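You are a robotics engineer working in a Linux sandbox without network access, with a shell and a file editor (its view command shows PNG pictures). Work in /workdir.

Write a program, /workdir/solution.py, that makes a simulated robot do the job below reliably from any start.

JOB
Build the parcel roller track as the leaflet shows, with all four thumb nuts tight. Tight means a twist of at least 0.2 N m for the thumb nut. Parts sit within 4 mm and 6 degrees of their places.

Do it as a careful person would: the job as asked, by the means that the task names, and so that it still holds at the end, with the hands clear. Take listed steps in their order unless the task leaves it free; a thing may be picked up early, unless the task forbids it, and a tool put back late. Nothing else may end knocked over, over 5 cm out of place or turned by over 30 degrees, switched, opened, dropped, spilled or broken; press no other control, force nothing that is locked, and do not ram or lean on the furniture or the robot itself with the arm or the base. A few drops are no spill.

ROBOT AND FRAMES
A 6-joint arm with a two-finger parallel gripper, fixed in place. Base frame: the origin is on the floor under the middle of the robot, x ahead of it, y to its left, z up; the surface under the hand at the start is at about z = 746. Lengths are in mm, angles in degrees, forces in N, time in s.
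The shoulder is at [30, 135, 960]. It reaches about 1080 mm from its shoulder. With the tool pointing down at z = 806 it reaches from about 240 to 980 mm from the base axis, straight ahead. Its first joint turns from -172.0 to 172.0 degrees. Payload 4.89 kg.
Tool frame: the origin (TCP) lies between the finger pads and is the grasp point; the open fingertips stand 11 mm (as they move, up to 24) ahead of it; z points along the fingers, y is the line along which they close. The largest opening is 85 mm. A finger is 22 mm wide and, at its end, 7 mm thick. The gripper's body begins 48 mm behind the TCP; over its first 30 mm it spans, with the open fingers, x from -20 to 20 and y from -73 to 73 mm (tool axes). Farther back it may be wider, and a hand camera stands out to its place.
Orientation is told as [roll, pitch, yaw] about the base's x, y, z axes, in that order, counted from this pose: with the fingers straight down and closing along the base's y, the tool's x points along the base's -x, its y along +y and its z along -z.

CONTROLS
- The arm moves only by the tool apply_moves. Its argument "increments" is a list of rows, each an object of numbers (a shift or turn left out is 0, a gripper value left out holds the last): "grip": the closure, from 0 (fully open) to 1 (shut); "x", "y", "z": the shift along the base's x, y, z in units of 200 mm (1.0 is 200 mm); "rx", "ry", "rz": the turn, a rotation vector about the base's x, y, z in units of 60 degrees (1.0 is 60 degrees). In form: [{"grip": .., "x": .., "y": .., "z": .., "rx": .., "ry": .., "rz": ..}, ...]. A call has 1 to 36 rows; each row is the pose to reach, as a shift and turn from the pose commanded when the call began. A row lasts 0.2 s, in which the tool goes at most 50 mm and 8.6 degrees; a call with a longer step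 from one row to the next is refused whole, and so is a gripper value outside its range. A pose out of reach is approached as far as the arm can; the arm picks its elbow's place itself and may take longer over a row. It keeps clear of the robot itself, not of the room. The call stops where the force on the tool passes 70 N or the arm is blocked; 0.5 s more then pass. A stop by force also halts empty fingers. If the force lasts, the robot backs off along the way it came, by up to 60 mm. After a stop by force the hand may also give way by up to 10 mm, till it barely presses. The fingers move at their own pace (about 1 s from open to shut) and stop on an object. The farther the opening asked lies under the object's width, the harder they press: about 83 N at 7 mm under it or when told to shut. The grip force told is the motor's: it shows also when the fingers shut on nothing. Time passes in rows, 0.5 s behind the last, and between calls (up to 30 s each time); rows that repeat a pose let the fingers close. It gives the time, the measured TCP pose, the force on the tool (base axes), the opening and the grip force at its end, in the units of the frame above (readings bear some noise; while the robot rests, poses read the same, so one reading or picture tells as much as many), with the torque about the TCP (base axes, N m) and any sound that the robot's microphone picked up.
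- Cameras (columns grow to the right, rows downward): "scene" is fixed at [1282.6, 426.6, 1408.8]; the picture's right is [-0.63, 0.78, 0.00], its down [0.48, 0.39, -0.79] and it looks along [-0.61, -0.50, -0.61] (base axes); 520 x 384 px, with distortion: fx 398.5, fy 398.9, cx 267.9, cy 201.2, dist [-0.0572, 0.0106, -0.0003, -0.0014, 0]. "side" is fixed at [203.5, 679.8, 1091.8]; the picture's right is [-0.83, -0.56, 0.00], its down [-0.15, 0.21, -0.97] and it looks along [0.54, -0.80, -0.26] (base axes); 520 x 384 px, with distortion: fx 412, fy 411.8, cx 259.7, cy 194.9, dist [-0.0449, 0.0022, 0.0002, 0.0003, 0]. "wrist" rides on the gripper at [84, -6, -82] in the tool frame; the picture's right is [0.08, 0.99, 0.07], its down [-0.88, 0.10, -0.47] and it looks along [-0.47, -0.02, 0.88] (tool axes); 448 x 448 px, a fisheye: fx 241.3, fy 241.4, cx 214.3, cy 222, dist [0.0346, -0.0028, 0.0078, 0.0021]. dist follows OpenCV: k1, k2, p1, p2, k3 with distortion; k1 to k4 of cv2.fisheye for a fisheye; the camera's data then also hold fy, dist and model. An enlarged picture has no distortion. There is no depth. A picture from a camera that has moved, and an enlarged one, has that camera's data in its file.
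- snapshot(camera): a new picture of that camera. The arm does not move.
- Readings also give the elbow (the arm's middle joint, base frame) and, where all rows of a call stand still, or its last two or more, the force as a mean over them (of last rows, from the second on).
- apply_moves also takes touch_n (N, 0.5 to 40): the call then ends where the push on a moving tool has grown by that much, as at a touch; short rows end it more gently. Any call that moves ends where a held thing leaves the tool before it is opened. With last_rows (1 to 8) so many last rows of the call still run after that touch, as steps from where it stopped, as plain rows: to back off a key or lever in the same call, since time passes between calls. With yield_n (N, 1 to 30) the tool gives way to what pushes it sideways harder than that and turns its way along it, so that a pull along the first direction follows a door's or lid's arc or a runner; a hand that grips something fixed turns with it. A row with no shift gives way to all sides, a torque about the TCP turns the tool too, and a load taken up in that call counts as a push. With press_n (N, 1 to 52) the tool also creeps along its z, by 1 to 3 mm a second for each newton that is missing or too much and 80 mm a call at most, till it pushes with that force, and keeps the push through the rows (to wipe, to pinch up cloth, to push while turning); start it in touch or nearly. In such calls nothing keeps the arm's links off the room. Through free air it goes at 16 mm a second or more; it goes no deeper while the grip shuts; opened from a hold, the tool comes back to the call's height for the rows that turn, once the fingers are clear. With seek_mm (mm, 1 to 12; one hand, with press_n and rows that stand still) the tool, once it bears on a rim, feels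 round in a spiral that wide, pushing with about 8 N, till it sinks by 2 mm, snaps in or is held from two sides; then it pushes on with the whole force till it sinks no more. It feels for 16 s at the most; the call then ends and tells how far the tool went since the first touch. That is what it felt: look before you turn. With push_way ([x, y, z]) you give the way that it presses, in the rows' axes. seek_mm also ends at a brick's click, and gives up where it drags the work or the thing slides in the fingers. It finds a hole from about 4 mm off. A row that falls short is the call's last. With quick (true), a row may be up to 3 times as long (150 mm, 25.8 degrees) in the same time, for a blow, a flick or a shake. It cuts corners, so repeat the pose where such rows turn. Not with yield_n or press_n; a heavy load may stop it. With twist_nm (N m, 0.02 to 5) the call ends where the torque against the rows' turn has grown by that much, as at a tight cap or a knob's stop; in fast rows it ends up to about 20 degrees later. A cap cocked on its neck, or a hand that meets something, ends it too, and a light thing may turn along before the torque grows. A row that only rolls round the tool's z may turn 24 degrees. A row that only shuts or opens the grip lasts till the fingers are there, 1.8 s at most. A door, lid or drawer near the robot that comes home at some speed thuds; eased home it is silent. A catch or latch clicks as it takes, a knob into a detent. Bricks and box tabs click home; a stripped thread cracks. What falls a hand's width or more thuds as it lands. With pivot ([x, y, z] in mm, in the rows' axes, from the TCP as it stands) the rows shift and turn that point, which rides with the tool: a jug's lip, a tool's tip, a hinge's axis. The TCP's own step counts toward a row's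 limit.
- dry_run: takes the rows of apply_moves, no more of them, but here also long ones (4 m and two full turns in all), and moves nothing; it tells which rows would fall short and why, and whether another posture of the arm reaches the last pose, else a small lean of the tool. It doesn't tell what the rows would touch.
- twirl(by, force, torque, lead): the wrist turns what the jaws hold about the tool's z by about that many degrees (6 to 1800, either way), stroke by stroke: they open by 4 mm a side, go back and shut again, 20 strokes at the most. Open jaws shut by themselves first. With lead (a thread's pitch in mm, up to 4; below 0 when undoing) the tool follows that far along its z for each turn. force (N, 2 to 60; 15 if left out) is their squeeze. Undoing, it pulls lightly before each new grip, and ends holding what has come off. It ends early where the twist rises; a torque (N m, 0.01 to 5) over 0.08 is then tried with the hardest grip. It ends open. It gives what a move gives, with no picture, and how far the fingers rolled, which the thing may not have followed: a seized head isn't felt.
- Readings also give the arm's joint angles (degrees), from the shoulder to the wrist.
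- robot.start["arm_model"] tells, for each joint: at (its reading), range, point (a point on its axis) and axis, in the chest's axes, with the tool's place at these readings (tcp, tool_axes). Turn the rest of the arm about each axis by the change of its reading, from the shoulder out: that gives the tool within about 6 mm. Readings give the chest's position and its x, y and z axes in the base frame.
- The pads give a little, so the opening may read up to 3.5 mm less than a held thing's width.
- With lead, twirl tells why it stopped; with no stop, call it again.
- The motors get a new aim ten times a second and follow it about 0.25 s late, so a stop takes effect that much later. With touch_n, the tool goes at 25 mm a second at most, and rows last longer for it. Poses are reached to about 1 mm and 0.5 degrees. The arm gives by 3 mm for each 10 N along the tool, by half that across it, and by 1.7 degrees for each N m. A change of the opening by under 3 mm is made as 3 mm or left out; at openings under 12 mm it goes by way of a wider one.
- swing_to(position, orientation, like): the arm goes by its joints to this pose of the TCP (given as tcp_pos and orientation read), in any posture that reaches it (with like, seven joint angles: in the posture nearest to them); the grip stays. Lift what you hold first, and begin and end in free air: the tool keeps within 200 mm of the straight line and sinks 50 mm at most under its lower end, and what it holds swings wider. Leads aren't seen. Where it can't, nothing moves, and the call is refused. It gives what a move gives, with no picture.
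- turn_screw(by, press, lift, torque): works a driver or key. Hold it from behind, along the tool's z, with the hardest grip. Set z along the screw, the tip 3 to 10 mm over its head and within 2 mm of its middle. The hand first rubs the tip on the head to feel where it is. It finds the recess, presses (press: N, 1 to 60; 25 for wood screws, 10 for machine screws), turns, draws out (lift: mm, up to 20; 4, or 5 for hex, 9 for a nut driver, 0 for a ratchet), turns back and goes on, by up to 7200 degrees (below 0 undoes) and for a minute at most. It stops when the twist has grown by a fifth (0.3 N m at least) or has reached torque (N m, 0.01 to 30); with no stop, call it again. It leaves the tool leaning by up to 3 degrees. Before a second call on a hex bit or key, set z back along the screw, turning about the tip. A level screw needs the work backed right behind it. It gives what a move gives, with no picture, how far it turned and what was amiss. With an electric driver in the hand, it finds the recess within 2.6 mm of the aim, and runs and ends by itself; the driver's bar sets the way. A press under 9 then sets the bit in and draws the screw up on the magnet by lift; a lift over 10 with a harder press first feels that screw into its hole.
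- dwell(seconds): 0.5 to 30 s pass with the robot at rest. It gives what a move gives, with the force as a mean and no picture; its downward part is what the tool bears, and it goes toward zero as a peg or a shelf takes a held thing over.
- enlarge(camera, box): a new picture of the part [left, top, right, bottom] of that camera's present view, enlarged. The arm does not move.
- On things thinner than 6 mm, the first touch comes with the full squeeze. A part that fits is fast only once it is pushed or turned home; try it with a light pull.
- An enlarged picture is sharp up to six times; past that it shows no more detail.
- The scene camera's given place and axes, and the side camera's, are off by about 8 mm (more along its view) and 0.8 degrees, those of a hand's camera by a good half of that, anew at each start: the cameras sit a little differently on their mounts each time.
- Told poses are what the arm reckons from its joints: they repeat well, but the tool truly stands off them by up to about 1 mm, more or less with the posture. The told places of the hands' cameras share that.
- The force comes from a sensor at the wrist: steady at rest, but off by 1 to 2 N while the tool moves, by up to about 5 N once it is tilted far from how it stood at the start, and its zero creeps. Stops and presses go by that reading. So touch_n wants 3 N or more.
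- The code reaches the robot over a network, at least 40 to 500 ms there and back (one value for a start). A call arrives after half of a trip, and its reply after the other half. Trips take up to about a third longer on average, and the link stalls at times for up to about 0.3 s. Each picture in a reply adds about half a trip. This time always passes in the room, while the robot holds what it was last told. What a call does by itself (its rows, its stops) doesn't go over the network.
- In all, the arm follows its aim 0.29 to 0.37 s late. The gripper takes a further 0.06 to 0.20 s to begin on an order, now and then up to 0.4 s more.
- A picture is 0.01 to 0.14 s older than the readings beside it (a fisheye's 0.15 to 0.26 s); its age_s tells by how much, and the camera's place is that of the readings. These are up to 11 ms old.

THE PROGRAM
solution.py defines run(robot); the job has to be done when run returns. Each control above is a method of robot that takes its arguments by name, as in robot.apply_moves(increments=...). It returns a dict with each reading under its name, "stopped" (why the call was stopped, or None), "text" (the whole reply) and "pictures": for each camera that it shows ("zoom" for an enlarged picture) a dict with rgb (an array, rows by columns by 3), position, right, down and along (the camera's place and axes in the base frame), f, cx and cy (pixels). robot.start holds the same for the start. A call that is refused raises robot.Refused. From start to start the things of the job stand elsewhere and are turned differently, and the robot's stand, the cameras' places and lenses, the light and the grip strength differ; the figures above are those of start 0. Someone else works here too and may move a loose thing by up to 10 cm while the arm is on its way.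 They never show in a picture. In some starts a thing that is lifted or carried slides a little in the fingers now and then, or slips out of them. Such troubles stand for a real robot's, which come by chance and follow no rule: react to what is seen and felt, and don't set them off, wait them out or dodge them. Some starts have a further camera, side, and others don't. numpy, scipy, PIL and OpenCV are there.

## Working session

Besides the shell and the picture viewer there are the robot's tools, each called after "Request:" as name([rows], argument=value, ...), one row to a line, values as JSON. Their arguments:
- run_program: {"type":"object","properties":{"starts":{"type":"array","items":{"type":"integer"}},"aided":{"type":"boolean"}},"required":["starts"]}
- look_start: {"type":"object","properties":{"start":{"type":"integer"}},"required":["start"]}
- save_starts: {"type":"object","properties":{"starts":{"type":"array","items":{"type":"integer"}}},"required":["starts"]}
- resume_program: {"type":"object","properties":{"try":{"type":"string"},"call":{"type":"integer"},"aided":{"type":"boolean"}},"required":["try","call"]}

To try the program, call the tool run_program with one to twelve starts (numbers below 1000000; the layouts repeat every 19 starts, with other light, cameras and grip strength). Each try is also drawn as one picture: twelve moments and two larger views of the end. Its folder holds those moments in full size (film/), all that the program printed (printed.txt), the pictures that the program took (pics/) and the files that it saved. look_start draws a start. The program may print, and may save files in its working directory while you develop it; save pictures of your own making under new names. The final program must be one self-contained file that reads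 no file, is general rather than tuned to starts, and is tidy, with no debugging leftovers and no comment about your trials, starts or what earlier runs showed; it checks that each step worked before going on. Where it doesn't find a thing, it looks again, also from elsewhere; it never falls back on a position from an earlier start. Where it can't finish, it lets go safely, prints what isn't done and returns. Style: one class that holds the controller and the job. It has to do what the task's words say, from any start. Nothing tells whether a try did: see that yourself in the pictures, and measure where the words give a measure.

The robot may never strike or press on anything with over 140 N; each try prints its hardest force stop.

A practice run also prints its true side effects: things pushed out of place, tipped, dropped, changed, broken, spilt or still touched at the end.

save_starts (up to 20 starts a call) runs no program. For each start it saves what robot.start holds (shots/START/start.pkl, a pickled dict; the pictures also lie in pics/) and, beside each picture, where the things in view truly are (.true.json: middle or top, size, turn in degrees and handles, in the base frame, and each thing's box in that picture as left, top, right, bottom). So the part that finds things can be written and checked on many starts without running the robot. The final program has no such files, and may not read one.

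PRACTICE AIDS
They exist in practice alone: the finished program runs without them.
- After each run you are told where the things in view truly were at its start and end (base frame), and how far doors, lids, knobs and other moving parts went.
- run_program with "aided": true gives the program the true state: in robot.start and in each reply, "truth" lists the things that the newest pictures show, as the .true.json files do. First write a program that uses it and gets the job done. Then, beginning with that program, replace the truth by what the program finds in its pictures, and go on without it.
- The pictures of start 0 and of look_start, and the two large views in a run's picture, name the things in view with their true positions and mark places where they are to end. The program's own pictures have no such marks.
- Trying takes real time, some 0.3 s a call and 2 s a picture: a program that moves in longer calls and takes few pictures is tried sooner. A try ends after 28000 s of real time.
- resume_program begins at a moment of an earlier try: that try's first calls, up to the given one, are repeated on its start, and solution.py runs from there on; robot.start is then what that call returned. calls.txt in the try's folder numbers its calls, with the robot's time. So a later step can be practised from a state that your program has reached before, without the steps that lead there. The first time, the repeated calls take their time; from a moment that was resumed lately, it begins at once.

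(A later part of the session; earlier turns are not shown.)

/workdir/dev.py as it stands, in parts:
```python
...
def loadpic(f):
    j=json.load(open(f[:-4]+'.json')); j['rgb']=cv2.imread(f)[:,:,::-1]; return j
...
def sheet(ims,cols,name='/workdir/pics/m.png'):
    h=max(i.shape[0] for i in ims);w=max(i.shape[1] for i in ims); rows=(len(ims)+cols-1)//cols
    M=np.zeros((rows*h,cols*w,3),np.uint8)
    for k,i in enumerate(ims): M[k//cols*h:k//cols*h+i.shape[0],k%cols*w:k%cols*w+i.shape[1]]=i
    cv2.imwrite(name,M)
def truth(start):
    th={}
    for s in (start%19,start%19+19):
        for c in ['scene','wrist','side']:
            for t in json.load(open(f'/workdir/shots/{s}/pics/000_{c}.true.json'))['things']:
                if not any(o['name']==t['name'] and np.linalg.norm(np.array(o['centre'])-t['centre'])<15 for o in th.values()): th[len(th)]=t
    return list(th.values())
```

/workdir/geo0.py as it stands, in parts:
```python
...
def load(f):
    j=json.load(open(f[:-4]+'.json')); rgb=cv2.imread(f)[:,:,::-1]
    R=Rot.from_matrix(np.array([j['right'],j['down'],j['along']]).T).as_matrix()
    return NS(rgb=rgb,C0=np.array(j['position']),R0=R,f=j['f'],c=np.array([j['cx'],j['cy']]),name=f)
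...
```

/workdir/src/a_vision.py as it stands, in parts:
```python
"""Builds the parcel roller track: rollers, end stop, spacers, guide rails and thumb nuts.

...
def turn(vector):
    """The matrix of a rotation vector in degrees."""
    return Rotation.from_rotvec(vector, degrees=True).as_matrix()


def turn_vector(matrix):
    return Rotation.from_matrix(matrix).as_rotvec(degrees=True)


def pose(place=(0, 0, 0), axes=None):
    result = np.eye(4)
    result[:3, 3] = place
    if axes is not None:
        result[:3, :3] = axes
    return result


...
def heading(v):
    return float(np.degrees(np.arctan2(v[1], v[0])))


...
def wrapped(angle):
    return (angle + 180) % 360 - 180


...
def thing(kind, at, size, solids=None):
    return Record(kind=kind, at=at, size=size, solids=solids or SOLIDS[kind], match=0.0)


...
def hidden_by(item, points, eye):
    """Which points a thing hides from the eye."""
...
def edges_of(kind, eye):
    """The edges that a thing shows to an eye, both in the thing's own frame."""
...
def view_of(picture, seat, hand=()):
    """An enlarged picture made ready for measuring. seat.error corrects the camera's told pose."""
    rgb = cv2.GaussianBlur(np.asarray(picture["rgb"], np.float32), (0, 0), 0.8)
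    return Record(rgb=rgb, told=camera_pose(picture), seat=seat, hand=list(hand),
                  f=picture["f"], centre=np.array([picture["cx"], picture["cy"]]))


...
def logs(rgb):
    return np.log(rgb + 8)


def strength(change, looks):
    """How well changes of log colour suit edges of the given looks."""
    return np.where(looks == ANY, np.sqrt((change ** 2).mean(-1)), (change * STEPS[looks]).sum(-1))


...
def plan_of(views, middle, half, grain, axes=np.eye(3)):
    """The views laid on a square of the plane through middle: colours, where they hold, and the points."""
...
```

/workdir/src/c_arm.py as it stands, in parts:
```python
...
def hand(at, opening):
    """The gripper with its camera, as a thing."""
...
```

Request:
run_program(starts=[14,15,16,17,22,28,37], aided=true)

```text
start 14: the program ran to its end; ended at 44 s after 37 calls; force stops 0; side effects: none; picture: runs/009_start14/film.png
truly, at the start (base frame, mm): track frame middle [606.0, 6.0, 791.0], turned -101.0 degrees; steel roller middle [409.0, 373.0, 774.0], turned -15.0 degrees; steel roller middle [447.0, 363.0, 774.0], turned -15.0 degrees; steel roller middle [524.0, 343.0, 774.0], turned -15.0 degrees; steel roller middle [562.0, 333.0, 774.0], turned -15.0 degrees; steel roller middle [601.0, 322.0, 774.0], turned -15.0 degrees; steel roller middle [485.0, 353.0, 774.0], turned -15.0 degrees; brake roller middle [639.0, 312.0, 774.0], turned -15.0 degrees; steel roller middle [677.0, 302.0, 774.0], turned -14.0 degrees; spacer middle [400.0, -232.0, 776.0], turned 54.0 degrees; spacer middle [411.0, -444.0, 776.0], turned 10.0 degrees; spacer middle [533.0, -417.0, 784.0], turned -57.0 degrees; spacer middle [563.0, -400.0, 784.0], turned -106.0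 degrees; guide rail middle [588.0, -241.0, 775.0], turned -3.0 degrees; guide rail middle [572.0, -303.0, 775.0], turned -178.0 degrees; end stop middle [665.0, -419.0, 794.0], turned 87.0 degrees
truly, at the end (base frame, mm): track frame middle [606.0, 6.0, 791.0], turned -101.0 degrees; steel roller middle [409.0, 373.0, 774.0], turned -15.0 degrees; steel roller middle [447.0, 363.0, 774.0], turned -15.0 degrees; steel roller middle [524.0, 343.0, 774.0], turned -15.0 degrees; steel roller middle [562.0, 333.0, 774.0], turned -15.0 degrees; steel roller middle [601.0, 322.0, 774.0], turned -15.0 degrees; steel roller middle [485.0, 353.0, 774.0], turned -15.0 degrees; brake roller middle [639.0, 312.0, 774.0], turned -15.0 degrees; steel roller middle [677.0, 302.0, 774.0], turned -14.0 degrees; spacer middle [400.0, -232.0, 776.0], turned 54.0 degrees; spacer middle [411.0, -444.0, 776.0], turned 10.0 degrees; spacer middle [533.0, -417.0, 784.0], turned -57.0 degrees; spacer middle [563.0, -400.0, 784.0], turned -106.0 degrees; guide rail middle [588.0, -241.0, 775.0], turned -3.0 degrees; guide rail middle [572.0, -303.0, 775.0], turned -178.0 degrees; end stop middle [665.0, -419.0, 794.0], turned 87.0 degrees

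start 15: the program ran to its end; ended at 42 s after 37 calls; force stops 0; side effects: none; picture: runs/009_start15/film.png
truly, at the start (base frame, mm): track frame middle [660.0, -61.0, 796.0], turned -104.0 degrees; steel roller middle [484.0, 289.0, 779.0], turned -15.0 degrees; steel roller middle [522.0, 278.0, 779.0], turned -16.0 degrees; steel roller middle [600.0, 258.0, 779.0], turned -15.0 degrees; steel roller middle [638.0, 248.0, 779.0], turned -15.0 degrees; steel roller middle [561.0, 268.0, 779.0], turned 165.0 degrees; steel roller middle [716.0, 227.0, 779.0], turned -15.0 degrees; brake roller middle [677.0, 237.0, 779.0], turned 165.0 degrees; steel roller middle [754.0, 217.0, 779.0], turned -15.0 degrees; spacer middle [428.0, -524.0, 781.0], turned 83.0 degrees; spacer middle [497.0, -459.0, 789.0], turned 35.0 degrees; spacer middle [511.0, -525.0, 789.0], turned 149.0 degrees; spacer middle [589.0, -490.0, 789.0], turned -126.0 degrees; guide rail middle [609.0, -346.0, 780.0], turned -180.0 degrees; guide rail middle [612.0, -393.0, 780.0], turned 179.0 degrees; end stop middle [696.0, -511.0, 799.0], turned 89.0 degrees
truly, at the end (base frame, mm): track frame middle [660.0, -61.0, 796.0], turned -104.0 degrees; steel roller middle [484.0, 289.0, 779.0], turned -15.0 degrees; steel roller middle [522.0, 278.0, 779.0], turned -16.0 degrees; steel roller middle [600.0, 258.0, 779.0], turned -15.0 degrees; steel roller middle [638.0, 248.0, 779.0], turned -15.0 degrees; steel roller middle [561.0, 268.0, 779.0], turned 165.0 degrees; steel roller middle [716.0, 227.0, 779.0], turned -15.0 degrees; brake roller middle [677.0, 237.0, 779.0], turned 165.0 degrees; steel roller middle [754.0, 217.0, 779.0], turned -15.0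 degrees; spacer middle [428.0, -524.0, 781.0], turned 83.0 degrees; spacer middle [497.0, -459.0, 789.0], turned 35.0 degrees; spacer middle [511.0, -525.0, 789.0], turned 149.0 degrees; spacer middle [589.0, -490.0, 789.0], turned -126.0 degrees; guide rail middle [609.0, -346.0, 780.0], turned -180.0 degrees; guide rail middle [612.0, -393.0, 780.0], turned 179.0 degrees; end stop middle [696.0, -511.0, 799.0], turned 89.0 degrees

start 16: the program ran to its end; ended at 40 s after 37 calls; force stops 0; side effects: none; picture: runs/009_start16/film.png
truly, at the start (base frame, mm): track frame middle [704.0, 70.0, 785.0], turned -84.0 degrees; steel roller middle [448.0, 387.0, 767.0], turned -4.0 degrees; steel roller middle [489.0, 384.0, 767.0], turned -4.0 degrees; steel roller middle [572.0, 378.0, 767.0], turned -4.0 degrees; steel roller middle [613.0, 375.0, 767.0], turned -4.0 degrees; steel roller middle [530.0, 381.0, 767.0], turned 176.0 degrees; steel roller middle [695.0, 369.0, 767.0], turned -4.0 degrees; brake roller middle [654.0, 372.0, 767.0], turned 176.0 degrees; steel roller middle [737.0, 365.0, 767.0], turned -4.0 degrees; spacer middle [525.0, -364.0, 778.0], turned -140.0 degrees; spacer middle [589.0, -359.0, 778.0], turned 87.0 degrees; spacer middle [616.0, -340.0, 778.0], turned -5.0 degrees; spacer middle [657.0, -341.0, 778.0], turned -2.0 degrees; guide rail middle [685.0, -174.0, 769.0], turned -5.0 degrees; guide rail middle [653.0, -230.0, 769.0], turned 173.0 degrees; end stop middle [767.0, -352.0, 788.0], turned 91.0 degrees
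truly, at the end (base frame, mm): track frame middle [704.0, 70.0, 785.0], turned -84.0 degrees; steel roller middle [448.0, 387.0, 767.0], turned -4.0 degrees; steel roller middle [489.0, 384.0, 767.0], turned -4.0 degrees; steel roller middle [572.0, 378.0, 767.0], turned -4.0 degrees; steel roller middle [613.0, 375.0, 767.0], turned -4.0 degrees; steel roller middle [530.0, 381.0, 767.0], turned 176.0 degrees; steel roller middle [695.0, 369.0, 767.0], turned -4.0 degrees; brake roller middle [654.0, 372.0, 767.0], turned 176.0 degrees; steel roller middle [737.0, 365.0, 767.0], turned -4.0 degrees; spacer middle [525.0, -364.0, 778.0], turned -140.0 degrees; spacer middle [589.0, -359.0, 778.0], turned 87.0 degrees; spacer middle [616.0, -340.0, 778.0], turned -5.0 degrees; spacer middle [657.0, -341.0, 778.0], turned -2.0 degrees; guide rail middle [685.0, -174.0, 769.0], turned -5.0 degrees; guide rail middle [653.0, -230.0, 769.0], turned 173.0 degrees; end stop middle [767.0, -352.0, 788.0], turned 91.0 degrees

start 17: the program ran to its end; ended at 42 s after 37 calls; force stops 0; side effects: none; picture: runs/009_start17/film.png
truly, at the start (base frame, mm): track frame middle [672.0, 24.0, 795.0], turned -93.0 degrees; steel roller middle [705.0, 320.0, 778.0], turned 6.0 degrees; steel roller middle [509.0, 299.0, 778.0], turned 6.0 degrees; steel roller middle [587.0, 308.0, 778.0], turned 6.0 degrees; steel roller middle [627.0, 312.0, 778.0], turned 6.0 degrees; steel roller middle [467.0, 312.0, 778.0], turned -176.0 degrees; steel roller middle [548.0, 304.0, 778.0], turned 6.0 degrees; brake roller middle [666.0, 316.0, 778.0], turned -174.0 degrees; steel roller middle [745.0, 324.0, 778.0], turned 6.0 degrees; spacer middle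 [541.0, -386.0, 788.0], turned -112.0 degrees; spacer middle [593.0, -361.0, 788.0], turned 51.0 degrees; spacer middle [495.0, -364.0, 780.0], turned 157.0 degrees; spacer middle [678.0, -406.0, 788.0], turned 88.0 degrees; guide rail middle [726.0, -239.0, 779.0], turned 172.0 degrees; guide rail middle [719.0, -296.0, 779.0], turned 175.0 degrees; end stop middle [776.0, -418.0, 798.0], turned 80.0 degrees
truly, at the end (base frame, mm): track frame middle [672.0, 24.0, 795.0], turned -93.0 degrees; steel roller middle [705.0, 320.0, 778.0], turned 6.0 degrees; steel roller middle [509.0, 299.0, 778.0], turned 6.0 degrees; steel roller middle [587.0, 308.0, 778.0], turned 6.0 degrees; steel roller middle [627.0, 312.0, 778.0], turned 6.0 degrees; steel roller middle [467.0, 312.0, 778.0], turned -176.0 degrees; steel roller middle [548.0, 304.0, 778.0], turned 6.0 degrees; brake roller middle [666.0, 316.0, 778.0], turned -174.0 degrees; steel roller middle [745.0, 324.0, 778.0], turned 6.0 degrees; spacer middle [541.0, -386.0, 788.0], turned -112.0 degrees; spacer middle [593.0, -361.0, 788.0], turned 51.0 degrees; spacer middle [495.0, -364.0, 780.0], turned 157.0 degrees; spacer middle [678.0, -406.0, 788.0], turned 88.0 degrees; guide rail middle [726.0, -239.0, 779.0], turned 172.0 degrees; guide rail middle [719.0, -296.0, 779.0], turned 175.0 degrees; end stop middle [776.0, -418.0, 798.0], turned 80.0 degrees

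start 22: the program ran to its end; ended at 50 s after 37 calls; force stops 0; side effects: none; picture: runs/009_start22/film.png
truly, at the start (base frame, mm): track frame middle [596.0, 127.0, 782.0], turned -89.0 degrees; steel roller middle [381.0, 421.0, 765.0], turned 0.0 degrees; steel roller middle [424.0, 432.0, 765.0], turned -2.0 degrees; steel roller middle [508.0, 430.0, 765.0], turned -2.0 degrees; steel roller middle [550.0, 429.0, 765.0], turned -2.0 degrees; steel roller middle [675.0, 425.0, 765.0], turned 178.0 degrees; steel roller middle [633.0, 426.0, 765.0], turned -2.0 degrees; brake roller middle [591.0, 427.0, 765.0], turned -2.0 degrees; steel roller middle [466.0, 431.0, 765.0], turned 178.0 degrees; spacer middle [470.0, -314.0, 775.0], turned 89.0 degrees; spacer middle [550.0, -311.0, 775.0], turned 119.0 degrees; spacer middle [580.0, -307.0, 775.0], turned -80.0 degrees; spacer middle [636.0, -317.0, 775.0], turned 9.0 degrees; guide rail middle [596.0, -120.0, 766.0], turned -161.0 degrees; guide rail middle [626.0, -187.0, 766.0], turned -167.0 degrees; end stop middle [727.0, -297.0, 786.0], turned 102.0 degrees
truly, at the end (base frame, mm): track frame middle [596.0, 127.0, 782.0], turned -89.0 degrees; steel roller middle [381.0, 421.0, 765.0], turned 0.0 degrees; steel roller middle [424.0, 432.0, 765.0], turned -2.0 degrees; steel roller middle [508.0, 430.0, 765.0], turned -2.0 degrees; steel roller middle [550.0, 429.0, 765.0], turned -2.0 degrees; steel roller middle [675.0, 425.0, 765.0], turned 178.0 degrees; steel roller middle [633.0, 426.0, 765.0], turned -2.0 degrees; brake roller middle [591.0, 427.0, 765.0], turned -2.0 degrees; steel roller middle [466.0, 431.0, 765.0], turned 178.0 degrees; spacer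 middle [470.0, -314.0, 775.0], turned 89.0 degrees; spacer middle [550.0, -311.0, 775.0], turned 119.0 degrees; spacer middle [580.0, -307.0, 775.0], turned -80.0 degrees; spacer middle [636.0, -317.0, 775.0], turned 9.0 degrees; guide rail middle [596.0, -120.0, 766.0], turned -161.0 degrees; guide rail middle [626.0, -187.0, 766.0], turned -167.0 degrees; end stop middle [727.0, -297.0, 786.0], turned 102.0 degrees

start 28: the program ran to its end; ended at 42 s after 37 calls; force stops 0; side effects: none; picture: runs/009_start28/film.png
truly, at the start (base frame, mm): track frame middle [814.0, 56.0, 788.0], turned -61.0 degrees; steel roller middle [546.0, 351.0, 770.0], turned 8.0 degrees; steel roller middle [628.0, 370.0, 770.0], turned 9.0 degrees; steel roller middle [670.0, 369.0, 770.0], turned 8.0 degrees; steel roller middle [712.0, 374.0, 770.0], turned -172.0 degrees; steel roller middle [753.0, 380.0, 770.0], turned 8.0 degrees; steel roller middle [795.0, 386.0, 770.0], turned 8.0 degrees; brake roller middle [587.0, 357.0, 770.0], turned 8.0 degrees; steel roller middle [836.0, 392.0, 770.0], turned 8.0 degrees; spacer middle [622.0, -299.0, 772.0], turned -115.0 degrees; spacer middle [742.0, -398.0, 780.0], turned -170.0 degrees; spacer middle [697.0, -438.0, 780.0], turned -24.0 degrees; spacer middle [867.0, -290.0, 780.0], turned -21.0 degrees; guide rail middle [779.0, -210.0, 771.0], turned -167.0 degrees; guide rail middle [793.0, -273.0, 771.0], turned -161.0 degrees; end stop middle [927.0, -341.0, 791.0], turned 103.0 degrees
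truly, at the end (base frame, mm): track frame middle [814.0, 56.0, 788.0], turned -61.0 degrees; steel roller middle [546.0, 351.0, 770.0], turned 8.0 degrees; steel roller middle [628.0, 370.0, 770.0], turned 9.0 degrees; steel roller middle [670.0, 369.0, 770.0], turned 8.0 degrees; steel roller middle [712.0, 374.0, 770.0], turned -172.0 degrees; steel roller middle [753.0, 380.0, 770.0], turned 8.0 degrees; steel roller middle [795.0, 386.0, 770.0], turned 8.0 degrees; brake roller middle [587.0, 357.0, 770.0], turned 8.0 degrees; steel roller middle [836.0, 392.0, 770.0], turned 8.0 degrees; spacer middle [622.0, -299.0, 772.0], turned -115.0 degrees; spacer middle [742.0, -398.0, 780.0], turned -170.0 degrees; spacer middle [697.0, -438.0, 780.0], turned -24.0 degrees; spacer middle [867.0, -290.0, 780.0], turned -21.0 degrees; guide rail middle [779.0, -210.0, 771.0], turned -167.0 degrees; guide rail middle [793.0, -273.0, 771.0], turned -161.0 degrees; end stop middle [927.0, -341.0, 791.0], turned 103.0 degrees

start 37: the program ran to its end; ended at 42 s after 37 calls; force stops 0; side effects: none; picture: runs/009_start37/film.png
truly, at the start (base frame, mm): track frame middle [577.0, -249.0, 782.0], turned -112.0 degrees; steel roller middle [586.0, 46.0, 765.0], turned 169.0 degrees; steel roller middle [548.0, 53.0, 765.0], turned -11.0 degrees; steel roller middle [625.0, 39.0, 765.0], turned -11.0 degrees; steel roller middle [664.0, 31.0, 765.0], turned -11.0 degrees; steel roller middle [703.0, 24.0, 765.0], turned -11.0 degrees; steel roller middle [741.0, 17.0, 765.0], turned -11.0 degrees; brake roller middle [509.0, 60.0, 765.0], turned 169.0 degrees; steel roller middle [780.0, 9.0, 765.0], turned -11.0 degrees; spacer middle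 [313.0, -577.0, 775.0], turned 122.0 degrees; spacer middle [305.0, -647.0, 753.0], turned -17.0 degrees; spacer middle [389.0, -604.0, 775.0], turned -21.0 degrees; spacer middle [449.0, -620.0, 775.0], turned 101.0 degrees; guide rail middle [502.0, -466.0, 766.0], turned 167.0 degrees; guide rail middle [463.0, -531.0, 766.0], turned 162.0 degrees; end stop middle [535.0, -642.0, 785.0], turned 71.0 degrees
truly, at the end (base frame, mm): track frame middle [577.0, -249.0, 782.0], turned -112.0 degrees; steel roller middle [586.0, 46.0, 765.0], turned 169.0 degrees; steel roller middle [548.0, 53.0, 765.0], turned -11.0 degrees; steel roller middle [625.0, 39.0, 765.0], turned -11.0 degrees; steel roller middle [664.0, 31.0, 765.0], turned -11.0 degrees; steel roller middle [703.0, 24.0, 765.0], turned -11.0 degrees; steel roller middle [741.0, 17.0, 765.0], turned -11.0 degrees; brake roller middle [509.0, 60.0, 765.0], turned 169.0 degrees; steel roller middle [780.0, 9.0, 765.0], turned -11.0 degrees; spacer middle [313.0, -577.0, 775.0], turned 122.0 degrees; spacer middle [305.0, -647.0, 753.0], turned -17.0 degrees; spacer middle [389.0, -604.0, 775.0], turned -21.0 degrees; spacer middle [449.0, -620.0, 775.0], turned 101.0 degrees; guide rail middle [502.0, -466.0, 766.0], turned 167.0 degrees; guide rail middle [463.0, -531.0, 766.0], turned 162.0 degrees; end stop middle [535.0, -642.0, 785.0], turned 71.0 degrees
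```

```bash
cd /workdir && cat >> dev.py <<'E'
import pickle
RUNS=sorted(glob.glob('/workdir/runs/00[89]_start*'),key=lambda r:int(r.split('start')[-1])%19)
def dataset(run,seat):
    D,mount=pickle.load(open(run+'/data.pkl','rb'))
    return {k:[view_of(loadpic(run+'/'+f),seat,[hand(t,o)]) for t,o,f in v] for k,v in D.items()}
E
cat > t3.py <<'E'
from dev import *
A=[];B=[]
for r in RUNS:
    D=dataset(r,Record(error=np.eye(4)))
    A.append(cv2.resize(D['leaf'][1].rgb[::-1,::-1,::-1].astype(np.uint8),(330,330),interpolation=cv2.INTER_AREA))
A.append(cv2.resize(D['leaf'][0].rgb[::-1,::-1,::-1].astype(np.uint8),(330,330),interpolation=cv2.INTER_AREA))
sheet(A,5)
E
python3 t3.py
```

```text
(no output)
```

View /workdir/pics/m.png

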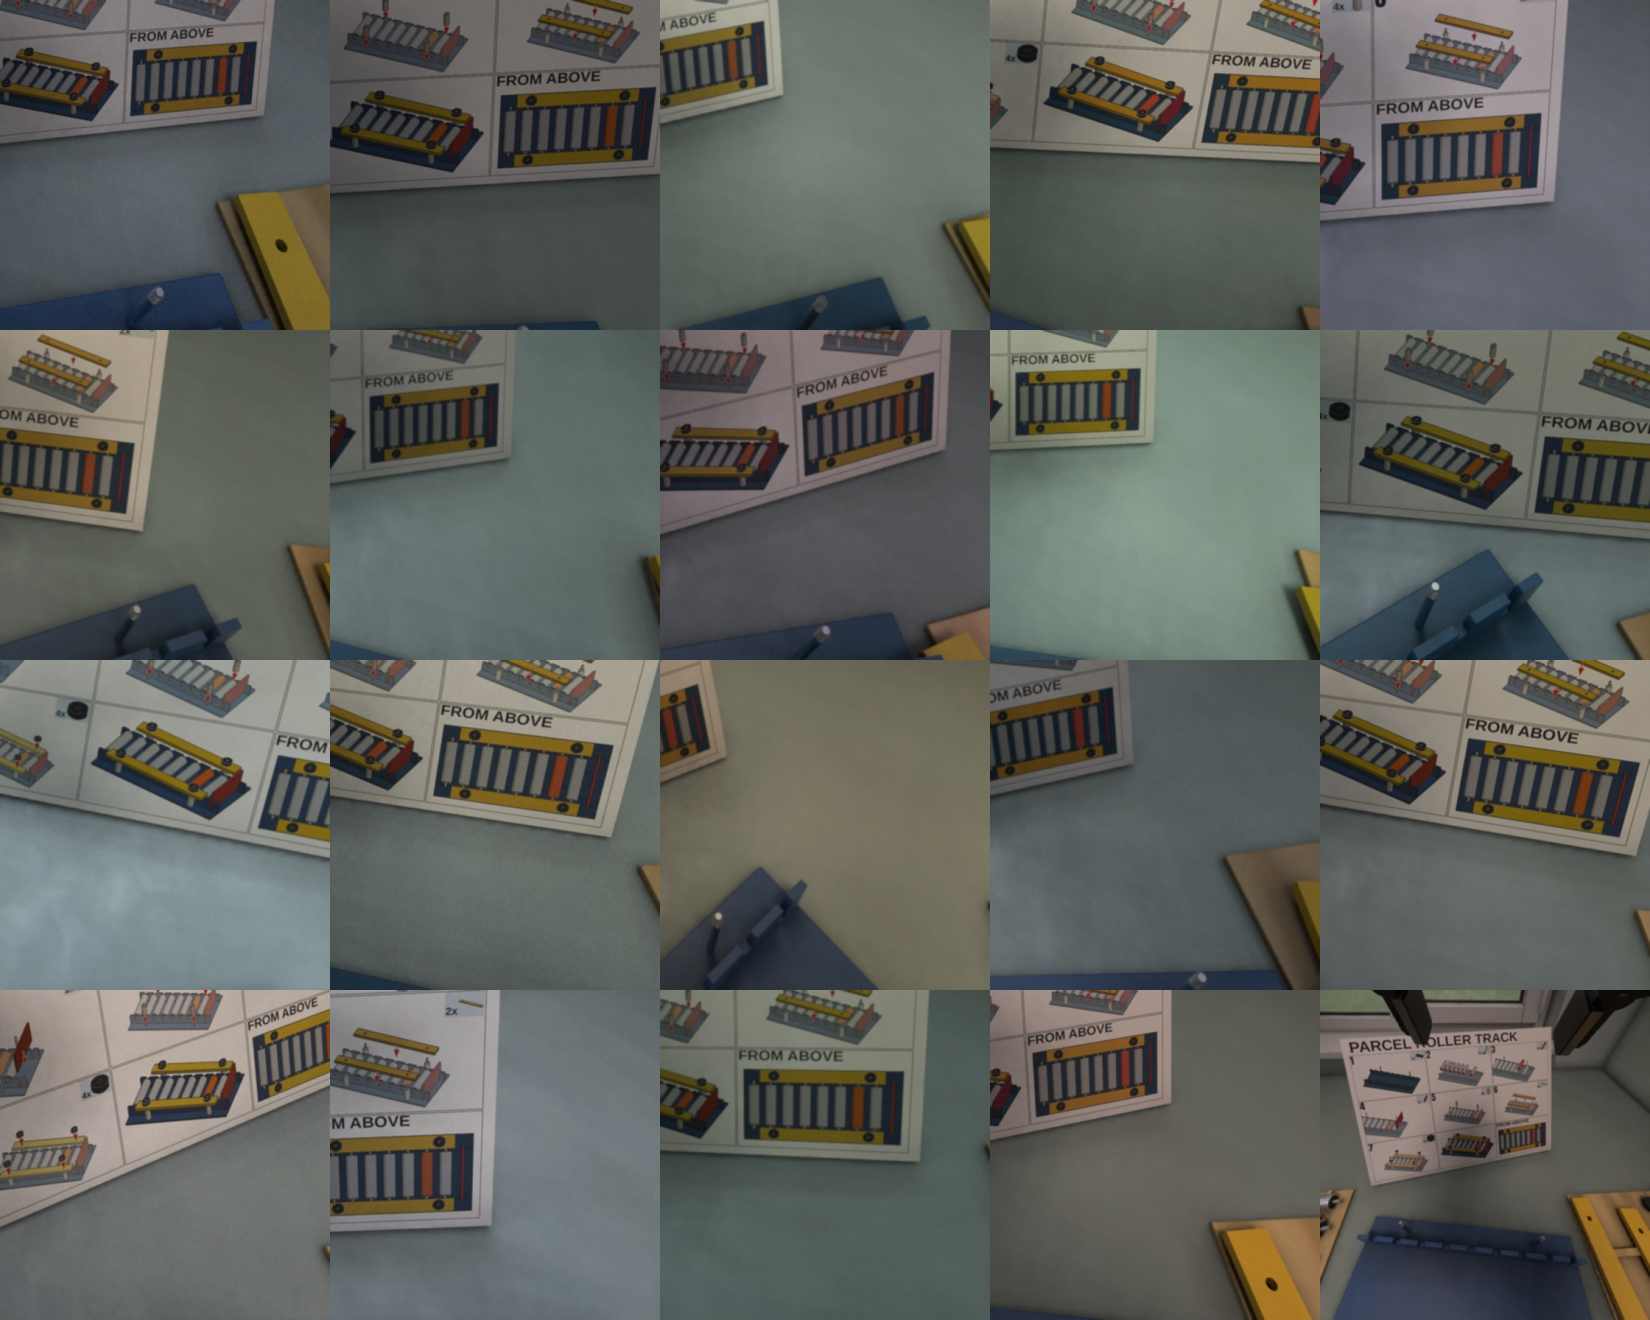

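```bash
cd /workdir
cat > src/b_find.py <<'E'


# ---------------------------------------------------------------- finding things

UPRIGHT, ON_SIDE, OVER = np.eye(3), turn(90 * X), turn(180 * X)
# How a thing can rest: its axes, its origin's height, the height of its clearest edges over the
# origin, and the turn about the vertical after which it looks the same (0: any turn).
RESTS = {
    "frame": [(UPRIGHT, 0, 7, 180)],
    "steel roller": [(UPRIGHT, 14, 0, 180)],
    "brake roller": [(UPRIGHT, 14, 0, 180)],
    "end stop": [(UPRIGHT, 35, 35, 180), (ON_SIDE, 3, 3, 180)],
    "spacer": [(UPRIGHT, 24, 24, 0), (ON_SIDE, 9, 0, 180)],
    "guide rail": [(UPRIGHT, 5, 5, 180)],
    "thumb nut": [(UPRIGHT, 8, 8, 0)],
}


def spot(views, kind, rest, size, middle, half, count):
    """The likeliest places of a thing that rests on the level plane through middle, best first."""
    axes, height, level, period = rest
    rows = edges_of(kind, axes.T @ (2000 * Z))
    rows = rows[~hidden_by(thing(kind, np.eye(4), 1.0), rows[:, :3], axes.T @ (2000 * Z))]
    rows = rows[np.abs(rows[:, :3] @ axes[2] - level) < 15]
    rows = rows[np.unique(np.linspace(0, len(rows) - 1, 72).astype(int))]
    points, along, out = (rows[:, k:k + 3] @ axes[:2].T for k in (0, 3, 6))
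    normals = along[:, ::-1] * [1, -1]
    normals[(normals * out).sum(1) < 0] *= -1
    facing, looks = np.arctan2(normals[:, 1], normals[:, 0]), rows[:, 9].astype(int)
    radius = np.linalg.norm(points, axis=1).max() * size
    grain = max(0.6, radius / 45)
    colours, valid, places = plan_of(views, middle + (height + level) * size * Z, half, grain / 2)
    colours, valid, places = logs(cv2.GaussianBlur(colours, (0, 0), 1.0))[::2, ::2], valid[::2, ::2], places[::2, ::2]
    valid = cv2.erode(valid.astype(np.uint8), np.ones((7, 7), np.uint8))
    down, right = np.gradient(colours, axis=(0, 1))
    pad, n = int(radius / grain) + 2, len(colours)

    @lru_cache(maxsize=None)
    def response(look, sector):
        c, s = np.float32([np.cos(sector * np.pi / 12), np.sin(sector * np.pi / 12)])
        power = strength(c * right + s * down, look) - np.abs(strength(c * down - s * right, look))
        power = np.maximum(power - 0.004, 0) * valid
        power = (power / (power + 0.025)).astype(np.float32)
        return np.pad(0.7 * cv2.dilate(power, np.ones((3, 3), np.uint8)) + 0.3 * power, pad)

    best, best_yaw = np.zeros((n, n), np.float32), np.zeros((n, n))
    for yaw in np.arange(0, max(period, 1), np.degrees(2.2 * grain / radius)):
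        offsets = np.round(points @ turn(yaw * Z)[:2, :2].T * size / grain).astype(int) + pad
        sectors = np.round((facing + np.radians(yaw)) * 12 / np.pi).astype(int) % np.where(looks == ANY, 12, 24)
        score = np.zeros((n, n), np.float32)
        for (i, j), look, sector in zip(offsets, looks, sectors):
            score += response(look, sector)[j:j + n, i:i + n]
        best_yaw[score > best] = yaw
        best = np.maximum(best, score)
    found = []
    for _ in range(count):
        j, i = np.unravel_index(best.argmax(), best.shape)
        if best[j, i] < 0.22 * len(points):
            break
        found.append(thing(kind, pose(places[j, i] - level * size * Z, turn(best_yaw[j, i] * Z) @ axes), size))
        found[-1].score = best[j, i] / len(points)
        cv2.circle(best, (int(i), int(j)), 12, 0, -1)
    return found
E
cat > t4.py <<'E'
from dev import *
out={}
for r in RUNS:
    s=int(r.split('start')[-1]); T=[t for t in truth(s) if t['name']=='track frame'][0]
    seat=Record(error=np.eye(4)); D=dataset(r,seat); t=time.time()
    C=[c for size in (0.92,0.98,1.04) for c in spot(D['over'],'frame',RESTS['frame'][0],size,np.array([660,-40,750.]),480,1)]
    c=max(C,key=lambda c:c.score)
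    H=[]
    for flip in (0,180):
        f=thing('frame',c.at@pose(axes=turn(flip*Z)),c.size)
        fit(f,D['over'],(20,20,40,.01,.01,10),(12,8,4,2)); H.append(f)
    o=[round(f.match,2) for f in H]
    for f in H:
        seat.error=np.eye(4)
        fit(f,D['over']+D['cal'][:2],(20,20,40,.01,.01,10),(12,8,5,3,2,1),calibrate=True); f.err=seat.error
    f=max(H,key=lambda f:f.match); seat.error=f.err; o+=[round(f.match,2) for f in H]
    fit(f,D['cal'],(20,20,40,.01,.01,10),(10,7,5,3,2,1,.6,.5,.5),calibrate=True)
    print(s,round(float(c.score),2),np.array(o),f.at[:3,3]-[*T['centre'][:2],T['foot_top_z'][0]],round(wrapped(heading(f.at[:3,0])-T['yaw']),1),round(f.size*380-T['size'][0],1),round(f.match,2),seat.error[:3,3],turn_vector(seat.error[:3,:3]),round(time.time()-t,1))
    dev_=[]
    for k in range(6):
        g=fit(thing('frame',f.at,f.size),D['cal'][2*k:2*k+2],(5,5,5,.01,.01,2),(1,.5,.5)); dev_.append(g.at[:3,3]-f.at[:3,3])
    print('      per view max',np.abs(dev_).max(0))
    out[r]=(f,seat.error)
pickle.dump(out,open('cal.pkl','wb'))
E
python3 t4.py
```

```text
0 0.84 [0.95 0.82 0.97 0.81] [ 0.65 -0.74  0.17] 0.4 0.3 0.95 [1.9  1.52 8.39] [ 0.7   0.06 -0.39] 1.1
      per view max [0.32 0.12 0.14]
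1 0.83 [0.85 0.97 0.   0.  ] [ 4.42 -6.41 -2.19] -179.5 4.1 0.0 [-1.32 10.45 -4.06] [ 0.84  0.31 -0.55] 0.5
      per view max [0. 0. 0.]
2 0.84 [0.78 0.91 0.   0.95] [ 1.1  -0.2  -0.11] -0.2 0.4 0.94 [ 2.06 -5.36  2.78] [0.15 0.51 0.11] 1.0
      per view max [0.2  0.21 0.33]
22 0.81 [0.71 0.84 0.   0.  ] [-5.61 -0.88 10.7 ] -178.5 1.6 0.0 [  2.24  -5.37 -13.39] [-0.4   0.32 -1.59] 0.5
      per view max [0. 0. 0.]
4 0.83 [0.72 0.88 0.   0.  ] [-16.96  -8.    31.76] -176.4 -10.6 0.0 [ -0.73   0.83 -18.57] [-0.69  0.5  -2.92] 0.5
      per view max [0. 0. 0.]
5 0.77 [0.84 0.97 0.82 0.98] [ 0.06  0.3  -0.31] 0.3 0.2 0.0 [-0.54  2.79 -8.46] [0.28 0.12 0.34] 0.7
      per view max [0. 0. 0.]
6 0.8 [0.79 0.91 0.   0.  ] [ 1.31 -0.66 -1.75] -179.8 9.9 0.0 [-4.11  4.04 -9.4 ] [ 0.26 -0.   -0.16] 0.5
      per view max [0. 0. 0.]
7 0.81 [0.77 0.89 0.79 0.94] [-0.66 -0.29 -0.19] 0.3 -0.2 0.94 [ 1.46 -1.03  1.06] [-0.36  0.51 -0.13] 1.1
      per view max [0.11 0.19 0.27]
8 0.82 [0.84 0.97 0.71 0.97] [ 0.43  0.2  -0.68] 0.4 0.4 0.97 [-1.28  0.78  3.35] [-0.39  0.01 -0.09] 1.1
      per view max [0.06 0.14 0.18]
28 0.81 [0.79 0.92 0.77 0.95] [ 0.25 -0.39  0.38] -0.4 -0.6 0.96 [ 0.05 -2.83  3.19] [-0.02  0.04 -0.16] 1.1
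      per view max [0.08 0.11 0.19]
10 0.81 [0.81 0.94 0.   0.  ] [  3.54  -0.68 -12.22] 178.7 13.0 0.0 [ 3.15 19.22 -4.14] [ 2.38 -0.13  1.6 ] 0.6
      per view max [0. 0. 0.]
11 0.75 [0.85 0.95 0.84 0.96] [ 0.37  0.3  -0.62] 0.3 0.2 0.97 [ 0.07 -5.11  5.81] [0.65 0.01 0.33] 1.1
      per view max [0.14 0.2  0.24]
12 0.83 [0.82 0.94 0.79 0.95] [0.66 0.09 0.18] -0.5 0.4 0.95 [1.76 0.62 0.32] [-0.07 -0.08  0.39] 1.1
      per view max [0.16 0.27 0.19]
13 0.83 [0.7  0.92 0.   0.92] [0.75 0.2  0.31] -0.5 -0.0 0.94 [ 0.9  -1.51  0.65] [ 0.32  0.15 -0.32] 1.0
      per view max [0.06 0.12 0.18]
14 0.79 [0.84 0.96 0.79 0.96] [ 0.1  -0.67  0.09] 0.4 0.2 0.92 [ 1.01 -3.42  2.39] [ 0.11 -0.04  0.27] 1.1
      per view max [0.36 0.21 0.38]
15 0.81 [0.86 0.97 0.83 0.97] [ 1.29 -0.17 -0.22] 0.6 0.3 0.93 [1.73 4.55 3.49] [ 0.8   0.26 -0.03] 1.1
      per view max [0.26 0.2  0.31]
16 0.82 [0.83 0.95 0.82 0.97] [ 0.51  0.17 -0.45] -0.5 0.0 0.96 [5.28 1.72 3.3 ] [-0.12  0.19  0.2 ] 1.1
      per view max [0.3  0.16 0.28]
17 0.75 [0.79 0.9  0.   0.94] [-0.36 -0.24 -0.34] -0.1 -0.4 0.95 [-0.28 -3.66  1.65] [-0.21  0.43  0.28] 1.0
      per view max [0.16 0.15 0.48]
37 0.69 [0.7  0.93 0.78 0.97] [-0.58  1.63 -0.47] 0.5 0.3 0.95 [ 1.38  6.37 -3.56] [ 0.04 -0.5   0.35] 1.1
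      per view max [0.28 0.24 0.48]
```

```bash
cd /workdir && ls && wc -l src/*.py dev.py t4.py collect.py
```

```text
__pycache__
base.py
cal.pkl
cal3.npy
collect.py
dev.py
geo0.py
geo1.py
geo2.py
mont.py
pics
runs
shots
solution.py
src
start0
summ.py
summ2.py
t1.py
t2.py
t3.py
t4.py
  369 src/a_vision.py
   63 src/b_find.py
   55 src/c_arm.py
   89 src/d_job.py
   31 dev.py
   24 t4.py
   25 collect.py
  656 total
```

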